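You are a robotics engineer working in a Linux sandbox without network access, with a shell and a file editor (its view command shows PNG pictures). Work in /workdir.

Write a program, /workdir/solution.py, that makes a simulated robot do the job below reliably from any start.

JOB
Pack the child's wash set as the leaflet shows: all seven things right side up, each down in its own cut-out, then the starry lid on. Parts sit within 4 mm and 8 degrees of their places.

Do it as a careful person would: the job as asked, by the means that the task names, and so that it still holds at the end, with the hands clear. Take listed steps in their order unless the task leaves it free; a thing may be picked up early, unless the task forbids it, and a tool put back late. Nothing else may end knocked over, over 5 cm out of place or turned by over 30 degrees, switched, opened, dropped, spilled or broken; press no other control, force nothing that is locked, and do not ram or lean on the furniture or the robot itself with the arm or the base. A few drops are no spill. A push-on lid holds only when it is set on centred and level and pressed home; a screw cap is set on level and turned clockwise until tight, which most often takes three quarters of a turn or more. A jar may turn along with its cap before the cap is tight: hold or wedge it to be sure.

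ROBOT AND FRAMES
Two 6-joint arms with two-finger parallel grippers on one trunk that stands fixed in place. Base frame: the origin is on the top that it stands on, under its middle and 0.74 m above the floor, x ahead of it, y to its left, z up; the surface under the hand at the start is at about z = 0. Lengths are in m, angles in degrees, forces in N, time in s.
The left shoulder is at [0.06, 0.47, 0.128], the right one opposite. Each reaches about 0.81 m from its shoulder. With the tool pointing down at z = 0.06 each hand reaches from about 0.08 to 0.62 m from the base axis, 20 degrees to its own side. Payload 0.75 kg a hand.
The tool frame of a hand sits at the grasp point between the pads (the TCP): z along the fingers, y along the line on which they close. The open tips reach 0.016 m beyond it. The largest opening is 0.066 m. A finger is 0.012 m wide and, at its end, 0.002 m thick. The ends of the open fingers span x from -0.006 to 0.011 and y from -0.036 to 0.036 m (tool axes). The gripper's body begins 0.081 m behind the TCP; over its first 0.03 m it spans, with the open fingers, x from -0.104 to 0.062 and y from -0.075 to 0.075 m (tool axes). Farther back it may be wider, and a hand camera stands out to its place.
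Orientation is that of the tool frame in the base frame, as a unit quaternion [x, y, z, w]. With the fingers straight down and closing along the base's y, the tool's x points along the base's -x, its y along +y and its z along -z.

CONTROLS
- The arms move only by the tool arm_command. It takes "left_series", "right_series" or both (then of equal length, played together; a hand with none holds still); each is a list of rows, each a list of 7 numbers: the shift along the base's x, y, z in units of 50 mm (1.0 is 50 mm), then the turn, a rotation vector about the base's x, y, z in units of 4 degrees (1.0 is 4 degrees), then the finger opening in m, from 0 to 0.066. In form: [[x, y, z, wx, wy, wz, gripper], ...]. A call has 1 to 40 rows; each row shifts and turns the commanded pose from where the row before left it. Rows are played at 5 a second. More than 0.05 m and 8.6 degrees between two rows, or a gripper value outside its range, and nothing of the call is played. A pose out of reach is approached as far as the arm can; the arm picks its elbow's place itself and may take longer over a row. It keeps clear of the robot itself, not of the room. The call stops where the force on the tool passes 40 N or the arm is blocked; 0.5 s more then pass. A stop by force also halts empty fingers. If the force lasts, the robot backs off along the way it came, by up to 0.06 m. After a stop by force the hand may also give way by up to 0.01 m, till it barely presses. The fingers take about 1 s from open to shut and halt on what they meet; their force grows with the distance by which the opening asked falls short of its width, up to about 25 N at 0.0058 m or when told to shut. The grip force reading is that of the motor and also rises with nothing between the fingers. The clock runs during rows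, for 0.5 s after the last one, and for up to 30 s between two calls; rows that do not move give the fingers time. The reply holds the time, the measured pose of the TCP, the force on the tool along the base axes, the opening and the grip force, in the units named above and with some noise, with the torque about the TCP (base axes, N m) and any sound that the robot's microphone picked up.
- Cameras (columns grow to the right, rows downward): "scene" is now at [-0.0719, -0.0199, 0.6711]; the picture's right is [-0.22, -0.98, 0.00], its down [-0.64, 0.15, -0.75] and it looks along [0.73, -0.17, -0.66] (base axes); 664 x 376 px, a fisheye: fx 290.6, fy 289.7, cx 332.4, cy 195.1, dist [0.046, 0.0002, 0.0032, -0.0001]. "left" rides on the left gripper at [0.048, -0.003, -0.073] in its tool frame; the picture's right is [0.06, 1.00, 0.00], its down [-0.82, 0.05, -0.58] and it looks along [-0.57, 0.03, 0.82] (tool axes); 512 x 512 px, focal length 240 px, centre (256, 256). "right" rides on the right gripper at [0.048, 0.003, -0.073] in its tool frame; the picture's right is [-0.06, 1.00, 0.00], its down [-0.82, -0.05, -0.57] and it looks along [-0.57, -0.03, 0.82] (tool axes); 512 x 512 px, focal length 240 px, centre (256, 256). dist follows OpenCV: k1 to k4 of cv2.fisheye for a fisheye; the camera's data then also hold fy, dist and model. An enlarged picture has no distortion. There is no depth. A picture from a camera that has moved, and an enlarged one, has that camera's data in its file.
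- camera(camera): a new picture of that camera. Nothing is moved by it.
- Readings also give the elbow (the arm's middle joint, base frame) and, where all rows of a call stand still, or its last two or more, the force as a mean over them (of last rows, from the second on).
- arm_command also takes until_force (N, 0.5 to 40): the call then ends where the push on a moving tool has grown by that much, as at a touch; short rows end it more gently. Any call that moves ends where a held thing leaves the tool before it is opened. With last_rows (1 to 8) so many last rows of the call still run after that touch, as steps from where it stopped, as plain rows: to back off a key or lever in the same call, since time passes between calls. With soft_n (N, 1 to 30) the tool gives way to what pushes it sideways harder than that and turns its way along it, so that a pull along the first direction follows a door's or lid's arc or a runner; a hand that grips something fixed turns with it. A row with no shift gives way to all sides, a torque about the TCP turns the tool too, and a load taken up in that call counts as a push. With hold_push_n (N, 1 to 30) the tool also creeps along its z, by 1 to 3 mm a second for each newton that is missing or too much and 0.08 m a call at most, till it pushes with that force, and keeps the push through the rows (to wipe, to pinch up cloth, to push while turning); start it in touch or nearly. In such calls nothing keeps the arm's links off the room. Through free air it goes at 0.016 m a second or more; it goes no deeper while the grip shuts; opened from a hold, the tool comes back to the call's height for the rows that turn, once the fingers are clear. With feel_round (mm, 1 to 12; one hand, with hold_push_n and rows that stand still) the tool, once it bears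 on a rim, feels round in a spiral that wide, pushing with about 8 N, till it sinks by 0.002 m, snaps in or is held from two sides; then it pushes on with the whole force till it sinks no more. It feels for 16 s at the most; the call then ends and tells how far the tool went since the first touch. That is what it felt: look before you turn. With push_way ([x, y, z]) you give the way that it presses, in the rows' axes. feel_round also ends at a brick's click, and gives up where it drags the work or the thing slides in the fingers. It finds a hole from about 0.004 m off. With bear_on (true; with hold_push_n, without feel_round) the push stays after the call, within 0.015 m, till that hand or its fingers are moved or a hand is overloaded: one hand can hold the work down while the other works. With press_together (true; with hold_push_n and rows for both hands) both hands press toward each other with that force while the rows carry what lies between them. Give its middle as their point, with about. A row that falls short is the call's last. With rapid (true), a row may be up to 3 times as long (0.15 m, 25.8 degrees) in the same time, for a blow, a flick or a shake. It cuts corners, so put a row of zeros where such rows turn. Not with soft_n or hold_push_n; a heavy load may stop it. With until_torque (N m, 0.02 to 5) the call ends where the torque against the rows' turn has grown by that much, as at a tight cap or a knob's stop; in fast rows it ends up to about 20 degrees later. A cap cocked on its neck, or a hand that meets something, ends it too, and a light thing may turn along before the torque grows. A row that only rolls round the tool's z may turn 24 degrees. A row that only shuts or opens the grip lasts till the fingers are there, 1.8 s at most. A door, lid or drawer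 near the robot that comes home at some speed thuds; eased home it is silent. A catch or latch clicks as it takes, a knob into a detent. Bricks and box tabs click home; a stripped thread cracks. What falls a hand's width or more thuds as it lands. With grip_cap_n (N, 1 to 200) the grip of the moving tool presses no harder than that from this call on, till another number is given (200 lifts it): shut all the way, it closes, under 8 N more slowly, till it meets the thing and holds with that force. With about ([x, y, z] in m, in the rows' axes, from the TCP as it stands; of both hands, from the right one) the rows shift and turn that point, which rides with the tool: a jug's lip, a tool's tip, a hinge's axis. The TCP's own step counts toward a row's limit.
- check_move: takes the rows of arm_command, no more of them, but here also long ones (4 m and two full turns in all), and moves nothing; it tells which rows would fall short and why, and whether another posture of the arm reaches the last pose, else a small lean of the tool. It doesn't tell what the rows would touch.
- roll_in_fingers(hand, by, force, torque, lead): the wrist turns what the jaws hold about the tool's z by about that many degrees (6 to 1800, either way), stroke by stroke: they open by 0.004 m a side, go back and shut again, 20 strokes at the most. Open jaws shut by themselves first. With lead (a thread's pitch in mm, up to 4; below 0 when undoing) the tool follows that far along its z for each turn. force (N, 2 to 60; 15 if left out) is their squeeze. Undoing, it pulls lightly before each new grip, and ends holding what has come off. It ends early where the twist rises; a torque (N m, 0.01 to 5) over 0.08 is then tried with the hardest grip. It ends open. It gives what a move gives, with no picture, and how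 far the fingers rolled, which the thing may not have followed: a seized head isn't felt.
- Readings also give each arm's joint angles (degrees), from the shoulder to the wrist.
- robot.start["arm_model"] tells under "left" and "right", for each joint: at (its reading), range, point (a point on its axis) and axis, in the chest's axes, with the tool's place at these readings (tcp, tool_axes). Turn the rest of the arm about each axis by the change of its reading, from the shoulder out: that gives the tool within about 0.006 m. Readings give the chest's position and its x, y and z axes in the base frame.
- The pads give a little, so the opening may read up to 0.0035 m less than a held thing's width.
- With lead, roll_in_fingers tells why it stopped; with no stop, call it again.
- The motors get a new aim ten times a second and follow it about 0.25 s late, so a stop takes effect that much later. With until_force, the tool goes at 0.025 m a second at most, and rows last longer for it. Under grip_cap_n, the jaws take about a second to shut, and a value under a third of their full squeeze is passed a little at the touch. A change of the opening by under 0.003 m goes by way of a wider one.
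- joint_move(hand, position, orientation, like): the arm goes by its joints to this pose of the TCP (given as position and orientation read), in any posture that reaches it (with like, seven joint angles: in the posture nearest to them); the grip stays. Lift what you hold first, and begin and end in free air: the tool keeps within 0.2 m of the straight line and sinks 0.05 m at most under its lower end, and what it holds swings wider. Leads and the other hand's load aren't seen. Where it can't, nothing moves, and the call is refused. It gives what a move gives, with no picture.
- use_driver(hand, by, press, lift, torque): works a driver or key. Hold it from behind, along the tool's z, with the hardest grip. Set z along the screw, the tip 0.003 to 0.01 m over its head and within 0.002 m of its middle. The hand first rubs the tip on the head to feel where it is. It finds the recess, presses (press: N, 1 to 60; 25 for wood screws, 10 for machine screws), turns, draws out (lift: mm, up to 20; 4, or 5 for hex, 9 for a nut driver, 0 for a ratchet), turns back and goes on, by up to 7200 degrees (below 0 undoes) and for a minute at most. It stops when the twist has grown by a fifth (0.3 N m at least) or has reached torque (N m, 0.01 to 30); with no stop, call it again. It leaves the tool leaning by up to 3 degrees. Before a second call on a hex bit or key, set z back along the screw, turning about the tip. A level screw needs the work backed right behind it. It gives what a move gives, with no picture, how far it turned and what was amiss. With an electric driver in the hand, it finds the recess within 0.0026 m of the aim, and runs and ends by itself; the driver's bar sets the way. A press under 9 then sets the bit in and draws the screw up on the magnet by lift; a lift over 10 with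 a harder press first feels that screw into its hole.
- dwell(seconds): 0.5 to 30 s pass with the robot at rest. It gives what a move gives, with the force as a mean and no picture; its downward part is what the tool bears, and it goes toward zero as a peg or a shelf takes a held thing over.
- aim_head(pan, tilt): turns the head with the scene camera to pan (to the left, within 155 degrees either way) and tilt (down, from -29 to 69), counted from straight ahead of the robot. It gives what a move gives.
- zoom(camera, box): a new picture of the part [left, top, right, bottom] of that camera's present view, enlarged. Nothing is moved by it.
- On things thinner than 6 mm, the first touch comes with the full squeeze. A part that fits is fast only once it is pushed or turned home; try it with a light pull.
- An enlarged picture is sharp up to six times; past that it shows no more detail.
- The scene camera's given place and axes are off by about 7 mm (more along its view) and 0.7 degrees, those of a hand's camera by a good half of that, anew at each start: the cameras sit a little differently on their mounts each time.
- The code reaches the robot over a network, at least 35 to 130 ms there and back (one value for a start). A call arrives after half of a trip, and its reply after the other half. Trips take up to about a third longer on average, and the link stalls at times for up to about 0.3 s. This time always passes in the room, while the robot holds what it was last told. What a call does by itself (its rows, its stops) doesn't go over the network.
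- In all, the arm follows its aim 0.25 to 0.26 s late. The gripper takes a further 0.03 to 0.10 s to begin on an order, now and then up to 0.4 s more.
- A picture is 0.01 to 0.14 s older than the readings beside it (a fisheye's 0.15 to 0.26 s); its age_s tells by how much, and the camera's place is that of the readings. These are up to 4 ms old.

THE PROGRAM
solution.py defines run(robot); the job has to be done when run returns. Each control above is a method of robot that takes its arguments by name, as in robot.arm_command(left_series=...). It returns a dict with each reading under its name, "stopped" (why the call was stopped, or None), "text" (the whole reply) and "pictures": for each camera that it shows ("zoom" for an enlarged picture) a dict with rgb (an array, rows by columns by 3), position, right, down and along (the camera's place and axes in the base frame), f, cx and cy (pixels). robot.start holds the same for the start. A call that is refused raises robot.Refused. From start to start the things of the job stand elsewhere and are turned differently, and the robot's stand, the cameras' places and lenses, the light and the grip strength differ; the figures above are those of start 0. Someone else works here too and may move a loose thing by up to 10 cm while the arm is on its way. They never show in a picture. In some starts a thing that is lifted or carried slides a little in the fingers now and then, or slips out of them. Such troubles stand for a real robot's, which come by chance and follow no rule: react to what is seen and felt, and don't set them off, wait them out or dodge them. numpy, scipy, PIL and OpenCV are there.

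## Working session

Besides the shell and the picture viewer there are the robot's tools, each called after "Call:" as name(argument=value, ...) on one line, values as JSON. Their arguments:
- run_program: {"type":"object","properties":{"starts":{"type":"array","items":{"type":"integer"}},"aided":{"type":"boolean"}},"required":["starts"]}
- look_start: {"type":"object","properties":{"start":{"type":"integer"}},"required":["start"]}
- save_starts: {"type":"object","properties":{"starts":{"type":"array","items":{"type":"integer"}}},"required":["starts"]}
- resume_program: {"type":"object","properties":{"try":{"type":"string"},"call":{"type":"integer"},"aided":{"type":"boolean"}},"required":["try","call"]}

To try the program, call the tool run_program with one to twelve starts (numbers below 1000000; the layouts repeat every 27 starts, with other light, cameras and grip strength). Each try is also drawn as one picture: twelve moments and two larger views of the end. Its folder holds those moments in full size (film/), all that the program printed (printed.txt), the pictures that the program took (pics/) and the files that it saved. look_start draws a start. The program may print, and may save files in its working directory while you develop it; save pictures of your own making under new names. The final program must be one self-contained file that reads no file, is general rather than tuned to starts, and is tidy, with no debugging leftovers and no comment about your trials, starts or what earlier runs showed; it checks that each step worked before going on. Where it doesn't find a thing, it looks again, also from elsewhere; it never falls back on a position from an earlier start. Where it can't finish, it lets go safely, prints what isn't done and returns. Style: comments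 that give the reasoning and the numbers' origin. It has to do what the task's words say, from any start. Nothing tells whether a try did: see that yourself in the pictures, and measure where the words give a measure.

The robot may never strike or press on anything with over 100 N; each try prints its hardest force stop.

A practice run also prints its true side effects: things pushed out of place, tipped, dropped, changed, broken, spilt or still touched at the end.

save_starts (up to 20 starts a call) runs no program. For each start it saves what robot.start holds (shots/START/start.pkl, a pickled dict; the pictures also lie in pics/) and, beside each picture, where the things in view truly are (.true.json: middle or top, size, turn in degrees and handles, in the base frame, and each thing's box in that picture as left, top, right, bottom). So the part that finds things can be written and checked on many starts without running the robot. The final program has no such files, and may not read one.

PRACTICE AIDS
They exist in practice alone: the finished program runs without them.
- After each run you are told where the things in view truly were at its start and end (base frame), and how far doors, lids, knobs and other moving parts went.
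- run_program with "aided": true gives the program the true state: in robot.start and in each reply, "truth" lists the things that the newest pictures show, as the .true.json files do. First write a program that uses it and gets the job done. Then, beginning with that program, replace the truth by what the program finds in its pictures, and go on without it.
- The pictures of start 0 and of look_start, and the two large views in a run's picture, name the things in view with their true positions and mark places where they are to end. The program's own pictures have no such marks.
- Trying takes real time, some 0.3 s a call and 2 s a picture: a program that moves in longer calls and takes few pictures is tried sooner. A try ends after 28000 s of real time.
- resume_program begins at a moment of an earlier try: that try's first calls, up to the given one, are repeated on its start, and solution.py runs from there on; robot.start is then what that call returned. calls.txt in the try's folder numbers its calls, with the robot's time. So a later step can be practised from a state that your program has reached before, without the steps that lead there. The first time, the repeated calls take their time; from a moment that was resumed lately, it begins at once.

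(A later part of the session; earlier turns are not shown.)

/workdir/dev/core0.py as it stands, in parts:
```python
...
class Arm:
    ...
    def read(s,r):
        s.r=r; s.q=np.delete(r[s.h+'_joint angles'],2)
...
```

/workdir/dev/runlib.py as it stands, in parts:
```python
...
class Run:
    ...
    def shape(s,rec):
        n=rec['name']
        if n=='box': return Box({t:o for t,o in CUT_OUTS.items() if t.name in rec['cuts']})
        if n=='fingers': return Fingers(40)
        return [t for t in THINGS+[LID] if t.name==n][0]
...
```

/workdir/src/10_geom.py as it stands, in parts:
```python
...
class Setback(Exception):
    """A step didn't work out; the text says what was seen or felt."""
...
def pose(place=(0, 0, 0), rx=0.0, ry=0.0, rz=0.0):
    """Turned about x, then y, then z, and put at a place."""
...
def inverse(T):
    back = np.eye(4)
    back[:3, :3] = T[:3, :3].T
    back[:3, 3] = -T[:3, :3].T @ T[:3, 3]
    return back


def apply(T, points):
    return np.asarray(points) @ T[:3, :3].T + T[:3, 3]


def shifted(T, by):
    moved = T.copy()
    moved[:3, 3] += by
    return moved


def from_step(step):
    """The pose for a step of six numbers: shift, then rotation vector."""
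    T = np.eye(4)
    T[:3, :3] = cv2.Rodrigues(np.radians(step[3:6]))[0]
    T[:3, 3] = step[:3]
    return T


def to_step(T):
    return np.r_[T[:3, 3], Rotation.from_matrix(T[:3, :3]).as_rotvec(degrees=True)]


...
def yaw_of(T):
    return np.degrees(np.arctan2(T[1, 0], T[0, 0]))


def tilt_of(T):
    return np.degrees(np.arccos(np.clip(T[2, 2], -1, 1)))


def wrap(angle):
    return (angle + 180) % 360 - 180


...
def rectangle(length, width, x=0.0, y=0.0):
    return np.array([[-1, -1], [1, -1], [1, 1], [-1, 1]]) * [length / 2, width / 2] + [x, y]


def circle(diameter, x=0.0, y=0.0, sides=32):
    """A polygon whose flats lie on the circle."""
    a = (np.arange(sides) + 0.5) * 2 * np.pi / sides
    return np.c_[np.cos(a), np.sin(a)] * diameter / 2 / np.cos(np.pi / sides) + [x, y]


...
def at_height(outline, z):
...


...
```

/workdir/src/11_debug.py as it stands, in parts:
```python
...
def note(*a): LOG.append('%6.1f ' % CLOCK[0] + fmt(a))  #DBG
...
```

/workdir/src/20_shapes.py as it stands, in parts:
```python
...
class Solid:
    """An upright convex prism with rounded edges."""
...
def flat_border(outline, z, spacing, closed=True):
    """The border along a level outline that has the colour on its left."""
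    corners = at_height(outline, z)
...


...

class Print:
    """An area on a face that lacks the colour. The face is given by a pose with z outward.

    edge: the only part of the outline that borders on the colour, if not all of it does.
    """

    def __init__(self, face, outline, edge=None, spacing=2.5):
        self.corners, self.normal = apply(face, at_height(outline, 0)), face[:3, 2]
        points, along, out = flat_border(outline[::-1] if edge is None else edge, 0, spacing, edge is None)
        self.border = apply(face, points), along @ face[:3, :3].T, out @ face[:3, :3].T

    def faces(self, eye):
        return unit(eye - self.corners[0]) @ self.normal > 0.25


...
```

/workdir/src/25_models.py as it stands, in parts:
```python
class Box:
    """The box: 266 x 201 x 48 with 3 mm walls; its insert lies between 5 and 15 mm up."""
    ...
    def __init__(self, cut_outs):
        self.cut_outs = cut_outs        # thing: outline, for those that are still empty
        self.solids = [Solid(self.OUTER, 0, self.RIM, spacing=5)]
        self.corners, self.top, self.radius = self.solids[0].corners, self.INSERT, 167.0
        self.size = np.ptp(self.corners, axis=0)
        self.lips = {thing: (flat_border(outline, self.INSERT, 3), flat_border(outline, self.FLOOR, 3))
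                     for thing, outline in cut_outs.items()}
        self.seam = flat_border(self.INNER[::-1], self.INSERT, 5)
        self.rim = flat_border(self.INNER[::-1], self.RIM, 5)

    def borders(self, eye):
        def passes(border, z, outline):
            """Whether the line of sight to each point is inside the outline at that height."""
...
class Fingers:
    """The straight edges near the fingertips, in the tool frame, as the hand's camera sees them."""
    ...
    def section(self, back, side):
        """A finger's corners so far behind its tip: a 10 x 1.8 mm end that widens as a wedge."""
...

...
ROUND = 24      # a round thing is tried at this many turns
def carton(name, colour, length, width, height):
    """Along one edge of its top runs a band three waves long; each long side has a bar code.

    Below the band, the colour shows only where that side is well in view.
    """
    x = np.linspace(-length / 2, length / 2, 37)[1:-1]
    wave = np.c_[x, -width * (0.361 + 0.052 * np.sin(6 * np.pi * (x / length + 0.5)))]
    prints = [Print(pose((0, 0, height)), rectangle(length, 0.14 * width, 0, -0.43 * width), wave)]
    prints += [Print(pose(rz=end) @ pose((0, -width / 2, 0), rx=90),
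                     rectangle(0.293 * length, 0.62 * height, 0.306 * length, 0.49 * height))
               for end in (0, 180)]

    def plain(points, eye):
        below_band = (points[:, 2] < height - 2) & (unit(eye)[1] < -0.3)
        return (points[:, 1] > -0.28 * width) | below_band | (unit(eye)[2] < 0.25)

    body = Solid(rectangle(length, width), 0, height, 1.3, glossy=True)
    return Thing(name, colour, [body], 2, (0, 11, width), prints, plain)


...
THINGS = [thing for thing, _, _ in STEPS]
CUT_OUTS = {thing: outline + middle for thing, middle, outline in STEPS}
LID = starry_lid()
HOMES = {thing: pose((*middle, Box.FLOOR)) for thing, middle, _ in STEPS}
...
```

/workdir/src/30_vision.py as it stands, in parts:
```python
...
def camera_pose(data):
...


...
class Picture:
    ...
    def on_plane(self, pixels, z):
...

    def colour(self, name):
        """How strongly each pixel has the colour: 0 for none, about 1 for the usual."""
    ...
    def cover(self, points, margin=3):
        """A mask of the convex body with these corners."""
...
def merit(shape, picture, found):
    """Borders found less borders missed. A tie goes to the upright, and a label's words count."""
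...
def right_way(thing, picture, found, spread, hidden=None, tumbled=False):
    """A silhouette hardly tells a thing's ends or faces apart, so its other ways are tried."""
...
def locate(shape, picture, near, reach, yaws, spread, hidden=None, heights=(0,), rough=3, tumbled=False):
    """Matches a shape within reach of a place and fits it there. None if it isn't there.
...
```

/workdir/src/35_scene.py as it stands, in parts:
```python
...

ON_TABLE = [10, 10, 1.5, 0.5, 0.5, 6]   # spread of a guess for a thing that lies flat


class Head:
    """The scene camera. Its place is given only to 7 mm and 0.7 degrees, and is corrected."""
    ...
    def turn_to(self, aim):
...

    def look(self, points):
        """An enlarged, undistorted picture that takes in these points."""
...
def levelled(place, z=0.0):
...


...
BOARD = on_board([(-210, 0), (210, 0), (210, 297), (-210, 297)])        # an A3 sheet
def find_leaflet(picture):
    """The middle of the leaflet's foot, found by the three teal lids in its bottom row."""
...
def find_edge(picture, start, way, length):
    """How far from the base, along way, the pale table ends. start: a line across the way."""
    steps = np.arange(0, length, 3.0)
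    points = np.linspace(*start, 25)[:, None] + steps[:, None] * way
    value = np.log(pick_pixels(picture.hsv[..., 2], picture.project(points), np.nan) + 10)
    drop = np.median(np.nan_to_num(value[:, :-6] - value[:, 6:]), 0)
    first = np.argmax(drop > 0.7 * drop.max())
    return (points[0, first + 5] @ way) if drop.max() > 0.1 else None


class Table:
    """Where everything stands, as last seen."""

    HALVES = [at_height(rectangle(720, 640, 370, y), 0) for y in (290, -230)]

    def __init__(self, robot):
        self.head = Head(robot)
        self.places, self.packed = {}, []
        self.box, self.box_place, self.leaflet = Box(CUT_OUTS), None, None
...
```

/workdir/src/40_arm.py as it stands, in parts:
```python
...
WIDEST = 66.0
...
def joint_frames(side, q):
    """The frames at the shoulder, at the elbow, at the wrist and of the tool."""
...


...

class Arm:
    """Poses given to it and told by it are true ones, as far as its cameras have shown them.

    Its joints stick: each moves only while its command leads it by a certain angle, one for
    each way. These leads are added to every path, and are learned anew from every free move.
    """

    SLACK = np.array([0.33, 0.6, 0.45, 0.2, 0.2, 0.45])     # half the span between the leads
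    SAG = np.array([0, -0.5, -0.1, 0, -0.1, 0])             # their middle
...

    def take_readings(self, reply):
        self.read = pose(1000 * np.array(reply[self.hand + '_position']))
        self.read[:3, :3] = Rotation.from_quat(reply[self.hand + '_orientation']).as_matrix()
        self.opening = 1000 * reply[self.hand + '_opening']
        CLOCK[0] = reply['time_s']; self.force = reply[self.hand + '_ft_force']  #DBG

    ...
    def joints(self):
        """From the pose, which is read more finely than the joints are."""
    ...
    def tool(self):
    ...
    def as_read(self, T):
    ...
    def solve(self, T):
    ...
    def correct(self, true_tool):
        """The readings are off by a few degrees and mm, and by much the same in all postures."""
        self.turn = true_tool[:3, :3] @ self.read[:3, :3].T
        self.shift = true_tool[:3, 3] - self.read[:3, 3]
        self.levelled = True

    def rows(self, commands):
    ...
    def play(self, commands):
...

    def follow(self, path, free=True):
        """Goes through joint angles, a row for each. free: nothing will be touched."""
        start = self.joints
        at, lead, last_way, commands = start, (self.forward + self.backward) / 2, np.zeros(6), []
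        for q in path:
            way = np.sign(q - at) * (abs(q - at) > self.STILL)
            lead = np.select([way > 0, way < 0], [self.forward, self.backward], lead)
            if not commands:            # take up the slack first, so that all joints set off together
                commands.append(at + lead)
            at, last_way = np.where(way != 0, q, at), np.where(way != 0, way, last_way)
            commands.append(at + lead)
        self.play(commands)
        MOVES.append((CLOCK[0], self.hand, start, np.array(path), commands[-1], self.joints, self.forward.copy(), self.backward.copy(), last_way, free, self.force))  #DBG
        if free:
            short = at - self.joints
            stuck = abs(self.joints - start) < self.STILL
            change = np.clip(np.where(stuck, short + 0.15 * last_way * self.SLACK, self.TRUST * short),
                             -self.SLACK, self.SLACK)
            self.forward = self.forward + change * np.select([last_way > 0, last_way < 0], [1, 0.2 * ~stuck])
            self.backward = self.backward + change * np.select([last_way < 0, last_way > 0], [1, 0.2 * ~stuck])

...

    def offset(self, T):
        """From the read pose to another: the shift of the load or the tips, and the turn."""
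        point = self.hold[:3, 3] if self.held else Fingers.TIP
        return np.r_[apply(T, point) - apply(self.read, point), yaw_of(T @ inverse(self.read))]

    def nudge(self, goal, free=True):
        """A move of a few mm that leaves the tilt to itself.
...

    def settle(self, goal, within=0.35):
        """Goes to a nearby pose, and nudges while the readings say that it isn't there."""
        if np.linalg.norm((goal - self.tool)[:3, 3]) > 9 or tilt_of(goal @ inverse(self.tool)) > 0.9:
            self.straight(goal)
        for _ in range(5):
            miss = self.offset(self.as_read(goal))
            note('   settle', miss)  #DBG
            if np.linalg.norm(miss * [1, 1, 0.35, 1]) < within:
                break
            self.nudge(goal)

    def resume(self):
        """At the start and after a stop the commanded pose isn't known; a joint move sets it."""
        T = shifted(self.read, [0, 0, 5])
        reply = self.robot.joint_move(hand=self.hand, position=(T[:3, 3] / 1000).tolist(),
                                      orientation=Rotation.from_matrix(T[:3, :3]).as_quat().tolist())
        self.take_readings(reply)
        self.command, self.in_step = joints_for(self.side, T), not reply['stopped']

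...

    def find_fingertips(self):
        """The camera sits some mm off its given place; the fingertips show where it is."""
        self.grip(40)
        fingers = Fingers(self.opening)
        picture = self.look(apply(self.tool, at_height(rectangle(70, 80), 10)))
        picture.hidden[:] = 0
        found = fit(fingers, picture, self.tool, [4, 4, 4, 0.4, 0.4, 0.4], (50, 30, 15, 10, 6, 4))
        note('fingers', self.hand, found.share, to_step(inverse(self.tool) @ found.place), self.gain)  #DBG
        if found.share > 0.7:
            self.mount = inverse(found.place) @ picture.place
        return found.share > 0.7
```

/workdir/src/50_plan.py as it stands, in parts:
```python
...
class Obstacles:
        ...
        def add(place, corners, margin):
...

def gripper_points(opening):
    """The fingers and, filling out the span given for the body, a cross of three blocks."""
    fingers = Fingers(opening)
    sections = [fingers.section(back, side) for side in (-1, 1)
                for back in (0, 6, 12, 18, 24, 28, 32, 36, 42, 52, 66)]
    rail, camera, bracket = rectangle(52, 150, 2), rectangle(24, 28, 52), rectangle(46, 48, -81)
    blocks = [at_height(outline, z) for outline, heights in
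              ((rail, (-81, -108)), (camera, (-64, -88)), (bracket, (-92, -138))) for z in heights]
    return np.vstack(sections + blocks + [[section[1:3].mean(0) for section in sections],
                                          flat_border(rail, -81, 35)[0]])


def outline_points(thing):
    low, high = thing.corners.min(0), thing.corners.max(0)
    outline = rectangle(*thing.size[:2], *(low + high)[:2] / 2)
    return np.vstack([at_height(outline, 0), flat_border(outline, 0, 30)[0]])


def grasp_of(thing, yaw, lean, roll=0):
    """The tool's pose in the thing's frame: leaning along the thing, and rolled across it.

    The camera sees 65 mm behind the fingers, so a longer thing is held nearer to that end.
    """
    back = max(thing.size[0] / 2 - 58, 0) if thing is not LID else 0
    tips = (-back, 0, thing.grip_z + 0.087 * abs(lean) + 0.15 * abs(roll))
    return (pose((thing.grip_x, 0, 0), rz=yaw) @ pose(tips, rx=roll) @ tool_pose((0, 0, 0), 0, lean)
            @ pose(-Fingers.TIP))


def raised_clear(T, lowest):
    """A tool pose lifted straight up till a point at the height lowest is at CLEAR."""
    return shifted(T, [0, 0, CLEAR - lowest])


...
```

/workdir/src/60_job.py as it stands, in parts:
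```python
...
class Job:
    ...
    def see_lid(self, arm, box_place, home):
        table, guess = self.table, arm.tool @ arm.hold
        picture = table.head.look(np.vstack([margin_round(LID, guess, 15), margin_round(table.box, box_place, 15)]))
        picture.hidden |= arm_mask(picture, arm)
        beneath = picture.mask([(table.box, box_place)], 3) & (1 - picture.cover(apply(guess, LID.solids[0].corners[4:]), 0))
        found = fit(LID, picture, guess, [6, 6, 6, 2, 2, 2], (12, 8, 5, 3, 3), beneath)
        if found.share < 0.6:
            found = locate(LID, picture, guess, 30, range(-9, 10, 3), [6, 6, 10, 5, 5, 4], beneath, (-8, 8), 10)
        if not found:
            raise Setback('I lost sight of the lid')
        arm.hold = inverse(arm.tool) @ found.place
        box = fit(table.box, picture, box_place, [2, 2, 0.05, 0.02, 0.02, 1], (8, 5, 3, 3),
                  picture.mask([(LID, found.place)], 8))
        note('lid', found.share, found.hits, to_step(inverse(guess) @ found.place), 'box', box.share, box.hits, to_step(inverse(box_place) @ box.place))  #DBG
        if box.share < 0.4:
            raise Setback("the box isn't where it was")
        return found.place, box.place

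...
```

View /workdir/tmp/a.png

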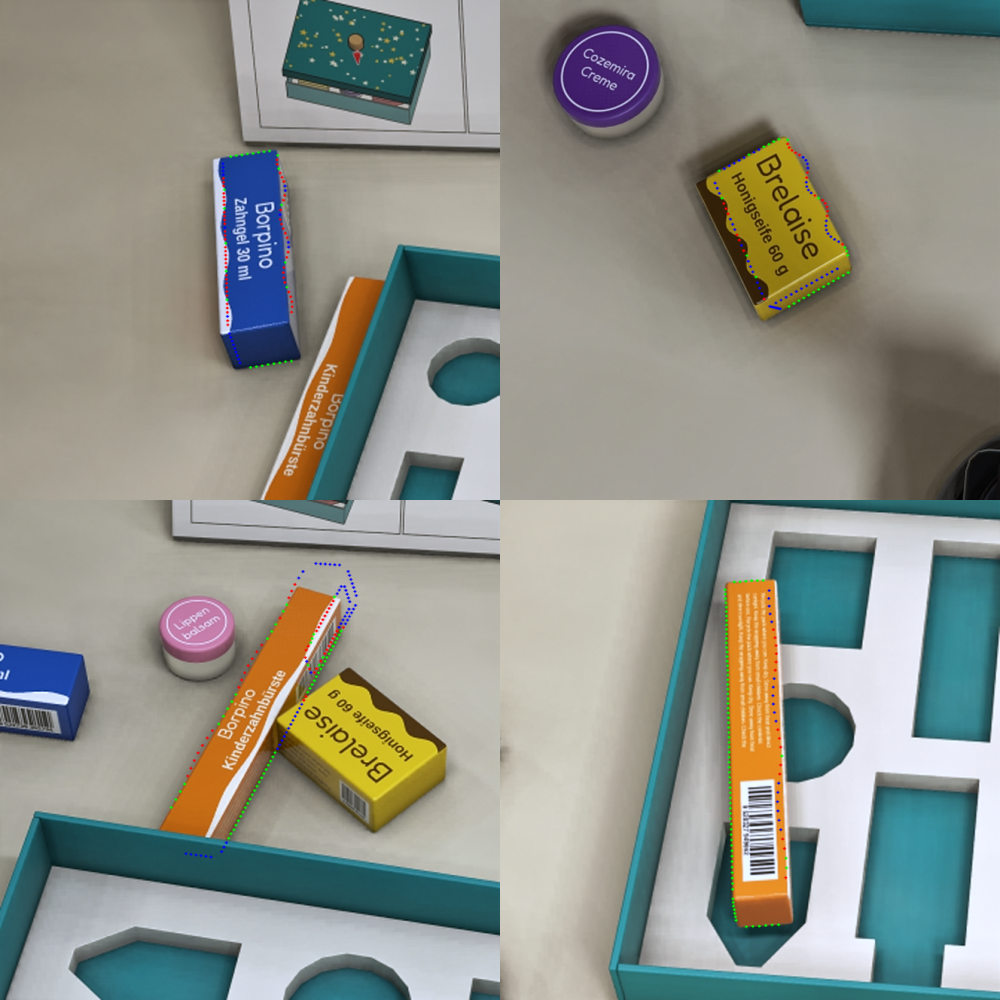

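```bash
cd /workdir && python3 - <<'EOF'
def sub(f,a,b,n=1):
    s=open(f).read(); assert s.count(a)>=1,(f,a); open(f,'w').write(s.replace(a,b,n))
sub('src/25_models.py',"0.306 * length, 0.49 * height))","0.306 * length, 0.49 * height), spacing=1.5)")
sub('src/25_models.py','''        self.rim = flat_border(self.INNER[::-1], self.RIM, 5)
''','''        self.rim = flat_border(self.INNER[::-1], self.RIM, 5)
        self.walls = [Solid(rectangle(*((3, 201) if x else (266, 3)), 131.5 * x, 99 * y), 0, self.RIM, spacing=99)
                      for x, y in ((1, 0), (-1, 0), (0, 1), (0, -1))]
''')
sub('src/10_geom.py','''def wrap(angle):''','''def lean_of(tool):
    return 180 - tilt_of(tool)


def wrap(angle):''')
sub('src/20_shapes.py','''class Print:''','''def block_round(shape, place, margin):
    """Points that enclose a shape at its place with a margin to all sides."""
    low, high = shape.corners.min(0), shape.corners.max(0)
    outline = rectangle(*shape.size[:2], *(low + high)[:2] / 2)
    corners = apply(place, np.vstack([at_height(outline, 0), at_height(outline, high[2])]))
    return (corners[:, None] + at_height(circle(2 * margin, sides=8), 0)).reshape(-1, 3)


def lowest(shape, place):
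    return apply(place, shape.corners)[:, 2].min()


class Print:''')

f='src/35_scene.py'
s=open(f).read()
s=s.replace('''ON_TABLE = [10, 10, 1.5, 0.5, 0.5, 6]   # spread of a guess for a thing that lies flat
''','''ON_TABLE = [10, 10, 1.5, 0.5, 0.5, 6]   # spread of a guess for a thing that lies flat
ANYHOW = [8, 8, 12, 12, 12, 8]          # and for one that may lie on or against others
''')
i=s.index('class Table:')
s=s[:i]+'''def all_yaws(thing):
    """Turns so close that its ends are at most 7 mm from the nearest."""
    return np.arange(0, 360, np.clip(800 / thing.radius, 5, 15))


def locate_tumbled(thing, picture, middle, reach, hidden):
    """Finds a thing in any attitude, with its middle near a point."""
    return locate(thing, picture, pose(middle - thing.middle), reach, all_yaws(thing), ANYHOW, hidden,
                  rough=12 if thing is LID else 4, tumbled=True)


class Table:
    """Where everything stands, as last seen."""

    HALVES = [at_height(rectangle(720, 640, 370, y), 0) for y in (290, -230)]

    def __init__(self, robot):
        self.head = Head(robot)
        self.places, self.packed = {}, []
        self.astray = set()         # things that may have fallen, and so may lie anyhow
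        self.box, self.box_place, self.leaflet = Box(CUT_OUTS), None, None
        self.edges = {}

    def set_packed(self, thing, packed):
        self.packed = [other for other in self.packed if other is not thing] + [thing] * packed
        self.box = Box({other: outline for other, outline in CUT_OUTS.items() if other not in self.packed})
        self.places.pop(thing, None)
        self.astray = self.astray - {thing} if packed else self.astray | {thing}

    def contents(self, box_place):
        return [(thing, box_place @ HOMES[thing]) for thing in self.packed]

    def over_box(self, point, margin=0):
        return (abs(apply(inverse(self.box_place), point)[:2]) < Box.OUTER[2] + margin).all()

    def walls_before(self, picture, point):
        """A mask of those walls of the box that stand between the camera and a point."""
        mask = np.zeros_like(picture.hidden)
        eye, point = apply(inverse(self.box_place), [picture.place[:3, 3], point])
        for wall in self.box.walls:
            middle = wall.corners.mean(0) * [1, 1, 0]
            if ((eye - middle) @ middle) * ((point - middle) @ middle) < 0:
                mask |= picture.cover(apply(self.box_place, wall.corners), 2)
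        return mask

    def record(self, thing, place):
        """A camera tells depth least well, but nothing lies under the table or the box's floor."""
        floor = Box.FLOOR if thing is not LID and self.over_box(apply(place, thing.middle)) else 0
        self.places[thing] = shifted(place, [0, 0, max(floor - lowest(thing, place), 0)])

    def survey(self, arms, wanted=None):
        """Looks for the box and all that is loose, from more aims till the wanted thing is seen."""
        loose = [thing for thing in [LID] + THINGS
                 if thing not in self.packed and all(arm.held is not thing for arm in arms)]
        for aim in Head.AIMS:
            self.head.turn_to(aim)
            pictures = [self.head.look(half) for half in self.HALVES]
            for picture in pictures:
                for arm in arms:
                    picture.hidden |= arm.mask(picture)
            if LID in loose and LID in self.astray and self.find(LID, pictures, self.head.look):
                loose.remove(LID)       # it comes first, as it may hide the box
            if not self.find_box(pictures) and (LID in loose or LID not in self.astray):
                continue
            loose = [thing for thing in loose if not self.find(thing, pictures, self.head.look)]
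            if wanted not in loose:
                return True
            self.astray.add(wanted)
        if self.box_place is None:
            raise Setback("I can't see the box")
        return False

    def find_box(self, pictures):
        if self.box_place is None:
            return self.find_fixtures(pictures)
        found = self.search(self.box, pictures)
        if found:
            self.box_place = levelled(found.place)
        return bool(found)

    def find_fixtures(self, pictures):
        """The first sight of the box, which levels the camera, the leaflet and the table's edges."""
        left, right = pictures
        self.leaflet = find_leaflet(right)
        found = self.search(self.box, pictures)
        if not found:
            return False
        self.box_place = levelled(found.place)
        move = self.box_place @ inverse(found.place)
        self.head.correction = inverse(self.head.given) @ move @ self.head.given
        for picture in pictures:
            picture.place = move @ picture.place
        self.leaflet = find_leaflet(right)
        if self.leaflet is None:
            self.leaflet = find_leaflet(left)
        self.edges = {'left': find_edge(left, ([400, 440, 0], [700, 440, 0]), [0, 1, 0], 400),
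                      'far': find_edge(left, ([660, 380, 0], [660, 520, 0]), [1, 0, 0], 300),
                      'right': find_edge(right, ([450, -440, 0], [720, -440, 0]), [0, -1, 0], 300)}
        note('edges', self.edges, 'correction', to_step(self.head.correction))  #DBG
        return True

    def find(self, thing, pictures, look_closer):
        found = self.search(thing, pictures, look_closer)
        if found:
            self.record(thing, found.place)
        return bool(found)

    def search(self, shape, pictures, look_closer=None):
        """The best fit of a shape at any of the largest patches of its colour."""
        astray, fits, tried = shape in self.astray, [], []
        for picture in pictures:
            hidden = picture.hidden.copy()
            if self.leaflet is not None:
                hidden |= picture.cover(apply(self.leaflet, BOARD), 0)
            if shape is LID and not astray:
                hidden |= picture.mask([(self.box, self.box_place)], 1)
            elif shape is self.box and LID in self.places:
                hidden |= picture.mask([(LID, self.places[LID])], 1)
            patches = (picture.colour(shape.colour) > 0.4) & (hidden == 0)
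            _, _, stats, middles = cv2.connectedComponentsWithStats(patches.astype(np.uint8))
            middles = picture.on_plane(middles[1:], shape.top)
            area = stats[1:, 4] * (np.linalg.norm(middles - picture.place[:3, 3], axis=1) / picture.f) ** 2
            area *= (middles[:, 1] > -560) & (middles[:, 0] > -80) & (middles[:, 0] < 820)
            for patch in np.argsort(-area)[:2]:
                middle = middles[patch]
                if area[patch] < (0.03 if astray else 0.1) * shape.size[0] * shape.size[1]:
                    break
                if not astray:
                    fits.append(self.identify(shape, picture, middle, hidden))
                elif all(np.linalg.norm(middle - other) > shape.radius for other in tried):
                    tried.append(middle)
                    fits.append(self.identify_astray(shape, look_closer, middle))
                    if fits[-1] and fits[-1].share > 0.8:
                        break
        best = max(filter(None, fits), key=lambda found: found.score * found.share, default=None)
        note('search', shape.name, *((best.score, best.share, best.hits, apply(best.place, getattr(shape, 'middle', [0, 0, 0])), yaw_of(best.place), 'tilt', tilt_of(best.place)) if best else ()))  #DBG
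        return best

    def identify(self, shape, picture, middle, hidden):
        """A shape that stands on the table, with a patch of its colour about that middle."""
        near = pose((*middle[:2], 0))
        if shape is self.box and self.box_place is None:
            return locate(shape, picture, near, 190, range(0, 360, 4), [10, 10, 15, 2, 2, 6], hidden)
        if shape is self.box:       # once it is full, it looks the same either way round
            return locate(shape, picture, near, 190, yaw_of(self.box_place) + np.arange(-60, 61, 4), ON_TABLE, hidden)
        if shape is LID:
            return locate(shape, picture, near, 190, range(0, 180, 4), ON_TABLE, hidden)
        return locate(shape, picture, near, shape.radius, [0] if shape.turns == ROUND else all_yaws(shape),
                      ON_TABLE, hidden | self.walls_before(picture, middle))

    def identify_astray(self, thing, look_closer, middle):
        """From a closer picture: as ever if it plainly stands on the table, else in any attitude."""
        reach = 150 if thing is LID else max(thing.radius / 2, 25)
        picture = look_closer(middle + at_height(circle(2 * thing.radius + 2 * reach, sides=8), 0))
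        hidden = picture.hidden if thing is LID else self.walls_before(picture, middle)
        flat = None if self.over_box(middle, -10) else self.identify(thing, picture, middle, hidden)
        if flat and flat.share > 0.8:
            return right_way(thing, picture, flat, ON_TABLE, hidden, tumbled=True)
        fits = [flat, locate_tumbled(thing, picture, middle, reach, hidden)]
        return max(filter(None, fits), key=lambda found: merit(thing, picture, found), default=None)
'''
s=s.replace('''    steps = np.arange(0, length, 3.0)
    points''','''    steps = np.arange(0, length, 3.0)
    points''')
open(f,'w').write(s)

f='src/40_arm.py'
s=open(f).read()
i=s.index('class Arm:'); j=s.index('    def take_readings')
s=s[:i]+'''def gripper_points(opening):
    """The fingers and, filling out the span given for the body, a cross of three blocks."""
    fingers = Fingers(opening)
    sections = [fingers.section(back, side) for side in (-1, 1)
                for back in (0, 6, 12, 18, 24, 28, 32, 36, 42, 52, 66)]
    rail, camera, bracket = rectangle(52, 150, 2), rectangle(24, 28, 52), rectangle(46, 48, -81)
    blocks = [at_height(outline, z) for outline, heights in
              ((rail, (-81, -108)), (camera, (-64, -88)), (bracket, (-92, -138))) for z in heights]
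    return np.vstack(sections + blocks + [[section[1:3].mean(0) for section in sections],
                                          flat_border(rail, -81, 35)[0]])


class Arm:
    """Poses given to it and told by it are true ones, as far as its cameras have shown them.

    Its joints sag and stick: each moves only while its command leads it by a certain angle.
    The usual leads are added to every path, and what free moves still miss is learned.
    """

    STILL = np.array([0.015, 0.015, 0.025, 0.05, 0.05, 0.08])   # what the readings resolve

    def __init__(self, robot, hand):
        self.robot, self.hand, self.side = robot, hand, 1 if hand == 'left' else -1
        self.shoulder = np.array([60, 470 * self.side, 128.0])
        self.turn, self.shift = np.eye(3), np.zeros(3)      # from read poses to true ones
        self.ready, self.gain, self.bias = False, None, np.zeros(6)
        self.take_readings(robot.start)
        self.command, self.in_step, self.asked = self.joints, False, WIDEST
        self.given_mount = inverse(self.read) @ camera_pose(robot.start['pictures'][hand])
        self.mount = self.given_mount
        self.held, self.hold = None, None       # a thing, and its pose in the tool frame

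'''+s[j:]
s=s.replace('''        self.levelled = True
''','')
i=s.index('    def follow('); j=s.index('    def offset(')
s=s[:i]+'''    def lead(self, q, way):
        """By how much each joint's command must lead it. The shoulder's load grows with the reach."""
        reach = np.linalg.norm(joint_frames(self.side, q)[2][:2, 3] - self.shoulder[:2])
        sag = np.array([0, 0.15 - reach / 350, -0.5, 0, 0, 0])
        friction = np.array([0.3, 0.25 + reach / 1000, 0.38, 0.18, 0.25, 0.3])
        return sag + self.bias + way * friction

    def follow(self, path, free=True):
        """Goes through joint angles, a row for each. free: nothing will be touched."""
        start = self.joints
        at, way, commands = start, np.zeros(6), []
        for q in path:
            moves = abs(q - at) > self.STILL
            way = np.where(moves, np.sign(q - at), way)
            if not commands:            # take up the slack first, so that all joints set off together
                commands.append(at + self.lead(at, way))
            at = np.where(moves, q, at)
            commands.append(at + self.lead(at, way))
        self.play(commands)
        MOVES.append((CLOCK[0], self.hand, start, np.array(path), commands[-1], self.joints, self.bias.copy(), self.bias.copy(), way, free, self.force))  #DBG
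        if free:    # most of one move's miss is chance, so a third of it is learned
            stuck = abs(self.joints - start) < self.STILL
            self.bias = np.clip(self.bias + np.clip((at - self.joints) / 3 + 0.06 * way * stuck, -0.4, 0.4), -1.5, 1.5)

    def line_to(self, goal, step):
        """Joint angles along the straight line to a nearby pose, so many mm apart, or None."""
        start = self.tool
        move = np.r_[(goal - start)[:3, 3], to_step(goal @ inverse(start))[3:]]
        count = int(max(np.linalg.norm(move[:3]) / step, np.linalg.norm(move[3:]) / 4)) + 1
        path = []
        for part in np.arange(1, count + 1) / count:
            T = shifted(start, part * move[:3])
            T[:3, :3] = from_step(part * move)[:3, :3] @ start[:3, :3]
            path.append(self.solve(T))
        within = all(q is not None and abs(q[5] - self.joints[5]) < 90 and abs(q[5]) < 174 for q in path)
        return path if within else None

    def straight(self, goal, step=15.0, free=True):
        path = self.line_to(goal, step)
        if path is None:
            raise Setback(f'the {self.hand} arm is at the end of its reach')
        self.follow(path, free)

    def rise(self, by):
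        """Straight up; an arm that is stretched out too far for that swings up from its shoulder."""
        if by > 1:
            swing = np.degrees(by / np.linalg.norm((self.tool[:3, 3] - self.shoulder)[:2]))
            self.follow(self.line_to(shifted(self.tool, [0, 0, by]), 15)
                        or [self.joints - [0, swing * n / 4, 0, 0, 0, 0] for n in range(1, 5)], free=False)

'''+s[j:]
i=s.index('    def settle('); j=s.index('    def resume(')
s=s[:i]+'''    def settle(self, goal, within=0.7):
        """Goes to a nearby pose, and nudges while the readings say that it isn't there.

        Every move ends about 1 mm off by chance, so a near miss is left alone.
        """
        if np.linalg.norm((goal - self.tool)[:3, 3]) > 9 or tilt_of(goal @ inverse(self.tool)) > 0.9:
            self.straight(goal)
        for _ in range(4):
            miss = self.offset(self.as_read(goal))
            note('   settle', miss)  #DBG
            if np.linalg.norm(miss * [1, 1, 0.35, 1]) < within:
                break
            self.nudge(goal)

'''+s[j:]
s=s.replace('''    def find_fingertips(self):''','''    def mask(self, picture):
        """What the gripper and forearm hide in another camera's picture."""
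        _, elbow, wrist, _ = joint_frames(self.side, self.joints)
        cube = np.vstack([at_height(rectangle(90, 90), z) for z in (-45, 45)])
        elbow, wrist = elbow[:3, 3] + cube, wrist[:3, 3] + cube
        return (picture.cover(apply(self.tool, gripper_points(self.opening)), 5)
                | picture.cover(np.vstack([elbow, wrist]))
                | picture.cover(np.vstack([wrist, apply(self.tool, cube - [0, 0, 130])])))

    def find_fingertips(self):''')
s=s.replace('''        if found.share > 0.7:
            self.mount = inverse(found.place) @ picture.place
        return found.share > 0.7''','''        if found.share < 0.6:
            raise Setback(f"the {self.hand} hand's camera doesn't show its fingertips")
        self.mount = inverse(found.place) @ picture.place''')
open(f,'w').write(s)
EOF
grep -n "gripper_points" src/50_plan.py | head -3
```

```text
65:def gripper_points(opening):
137:        self.bodies = {opening: gripper_points(opening) for opening in self.openings + [thing.width + 3]}
226:    body = gripper_points(max(arm.opening, arm.asked))
```

```bash
cd /workdir && ls src dev tmp hist && wc -l src/*.py && cat src/00* src/10* src/11*
```

```text
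dev:
base.py
build.py
core0.py
exp.py
kin.py
lib.py
mont.py
runlib.py
stat.py
v.py

hist:
src2
src3

src:
10_geom.py
11_debug.py
20_shapes.py
25_models.py
30_vision.py
35_scene.py
40_arm.py
50_plan.py
60_job.py
90_run.py

tmp:
a.png
ana.py
b.png
boxP.pkl
boxfit.py
cal.pkl
col.py
d1.py
d2.py
d3.py
d4.py
d5.py
drops.pkl
e1.py
e2.py
e3.py
e4.py
m0.png
m1.png
m1.py
m2.png
m2.py
m3.py
m4.py
m5.py
m6.py
o1
o2
rect.py
s1.py
s2.py
scenecal.pkl
solution_v1.py
t1.py
t10.py
t11.py
t12.py
t13.py
t2.py
t3.py
t4.py
t5.py
t6.py
t7.py
t8.py
t9.py
things.pkl
top.py
v1.py
  117 src/10_geom.py
   11 src/11_debug.py
  142 src/20_shapes.py
  153 src/25_models.py
  272 src/30_vision.py
  252 src/35_scene.py
  256 src/40_arm.py
  258 src/50_plan.py
  371 src/60_job.py
    9 src/90_run.py
 1841 total
import cv2
import numpy as np
from scipy.spatial.transform import Rotation


class Setback(Exception):
    """A step didn't work out; the text says what was seen or felt."""


# --------------------------------------------------------------------------------------
# Poses: 4 x 4 matrices. Lengths are in mm and angles in degrees throughout.
# --------------------------------------------------------------------------------------

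def pose(place=(0, 0, 0), rx=0.0, ry=0.0, rz=0.0):
    """Turned about x, then y, then z, and put at a place."""
    angles = np.radians([rx, ry, rz])
    (ca, cb, cc), (sa, sb, sc) = np.cos(angles), np.sin(angles)
    return np.array([[cc * cb, cc * sb * sa - sc * ca, cc * sb * ca + sc * sa, place[0]],
                     [sc * cb, sc * sb * sa + cc * ca, sc * sb * ca - cc * sa, place[1]],
                     [-sb, cb * sa, cb * ca, place[2]],
                     [0, 0, 0, 1.0]])


def inverse(T):
    back = np.eye(4)
    back[:3, :3] = T[:3, :3].T
    back[:3, 3] = -T[:3, :3].T @ T[:3, 3]
    return back


def apply(T, points):
    return np.asarray(points) @ T[:3, :3].T + T[:3, 3]


def shifted(T, by):
    moved = T.copy()
    moved[:3, 3] += by
    return moved


def from_step(step):
    """The pose for a step of six numbers: shift, then rotation vector."""
    T = np.eye(4)
    T[:3, :3] = cv2.Rodrigues(np.radians(step[3:6]))[0]
    T[:3, 3] = step[:3]
    return T


def to_step(T):
    return np.r_[T[:3, 3], Rotation.from_matrix(T[:3, :3]).as_rotvec(degrees=True)]


def spread_about(T, spread):
    """The covariance of steps that spread along and about the axes of the pose T."""
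    axes = T[:3, :3]
    slopes = np.block([[axes, np.radians(np.cross(T[:3, 3], axes.T)).T], [np.zeros((3, 3)), axes]])
    return slopes @ np.diag(np.square(spread)) @ slopes.T


def yaw_of(T):
    return np.degrees(np.arctan2(T[1, 0], T[0, 0]))


def tilt_of(T):
    return np.degrees(np.arccos(np.clip(T[2, 2], -1, 1)))


def lean_of(tool):
    return 180 - tilt_of(tool)


def wrap(angle):
    return (angle + 180) % 360 - 180


def unit(v):
    return v / (np.linalg.norm(v, axis=-1, keepdims=True) + 1e-12)


def rectangle(length, width, x=0.0, y=0.0):
    return np.array([[-1, -1], [1, -1], [1, 1], [-1, 1]]) * [length / 2, width / 2] + [x, y]


def circle(diameter, x=0.0, y=0.0, sides=32):
    """A polygon whose flats lie on the circle."""
    a = (np.arange(sides) + 0.5) * 2 * np.pi / sides
    return np.c_[np.cos(a), np.sin(a)] * diameter / 2 / np.cos(np.pi / sides) + [x, y]


def mirrored(half):
    """The outline of which the half with y < 0 is given, from -x to +x."""
    half = np.array(half, float)
    return np.vstack([half, half[::-1] * [1, -1]])


def at_height(outline, z):
    return np.c_[outline, np.full(len(outline), float(z))]


def side_normals(outline):
    """Outward normals of the sides of an anticlockwise outline."""
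    along = unit(np.roll(outline, -1, 0) - outline)
    return np.c_[along[:, 1], -along[:, 0]]


def grown(outline, by):
    after = side_normals(outline)
    before = np.roll(after, 1, 0)
    return outline + by * (after + before) / (1 + (after * before).sum(1))[:, None]


def sample_lines(starts, ends, spacing):
    """Points spread over straight lines, their directions, and the line that each is on."""
    counts = np.maximum(1, (np.linalg.norm(ends - starts, axis=1) / spacing).astype(int))
    line = np.repeat(np.arange(len(starts)), counts)
    part = np.concatenate([(np.arange(n) + 1) / (n + 1) for n in counts])[:, None]
    return starts[line] + (ends - starts)[line] * part, unit(ends - starts)[line], line
import itertools, pickle, time  #DBG
np.set_printoptions(precision=2, suppress=True, linewidth=220)  #DBG
COUNTER = itertools.count(); FITS = []; LOG = []; CLOCK = [0.0]; MOVES = []; LOCATES = []  #DBG
def fmt(x): return '%.2f' % x if isinstance(x, (float, np.floating)) else ' '.join(map(fmt, x)) if isinstance(x, tuple) else '[' + ' '.join('%.1f' % v for v in x) + ']' if isinstance(x, np.ndarray) else str(x)  #DBG
def note(*a): LOG.append('%6.1f ' % CLOCK[0] + fmt(a))  #DBG
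def dbg_fit(shape, p, guess, spread, reaches, hidden, start, r, draw):  #DBG
    if getattr(p, 'draw', None) is not None: p.draw.append(draw)  #DBG
    FITS.append(dict(name=shape.name, index=p.index, place=p.place.copy(), gain=p.gain, guess=guess, spread=spread, reaches=reaches, start=start, t=CLOCK[0], cuts=[t.name for t in getattr(shape, 'cut_outs', ())],  #DBG
                     hidden=cv2.imencode('.png', hidden)[1], result=r.place, share=r.share, hits=r.hits, cov=r.covariance, draw=draw))  #DBG
def dbg_save():  #DBG
    open('log.txt', 'w').write('\n'.join(LOG) + '\n'); pickle.dump((FITS, MOVES, LOCATES), open('fits.pkl', 'wb'))  #DBGcat: 'src/00*': No such file or directory
```

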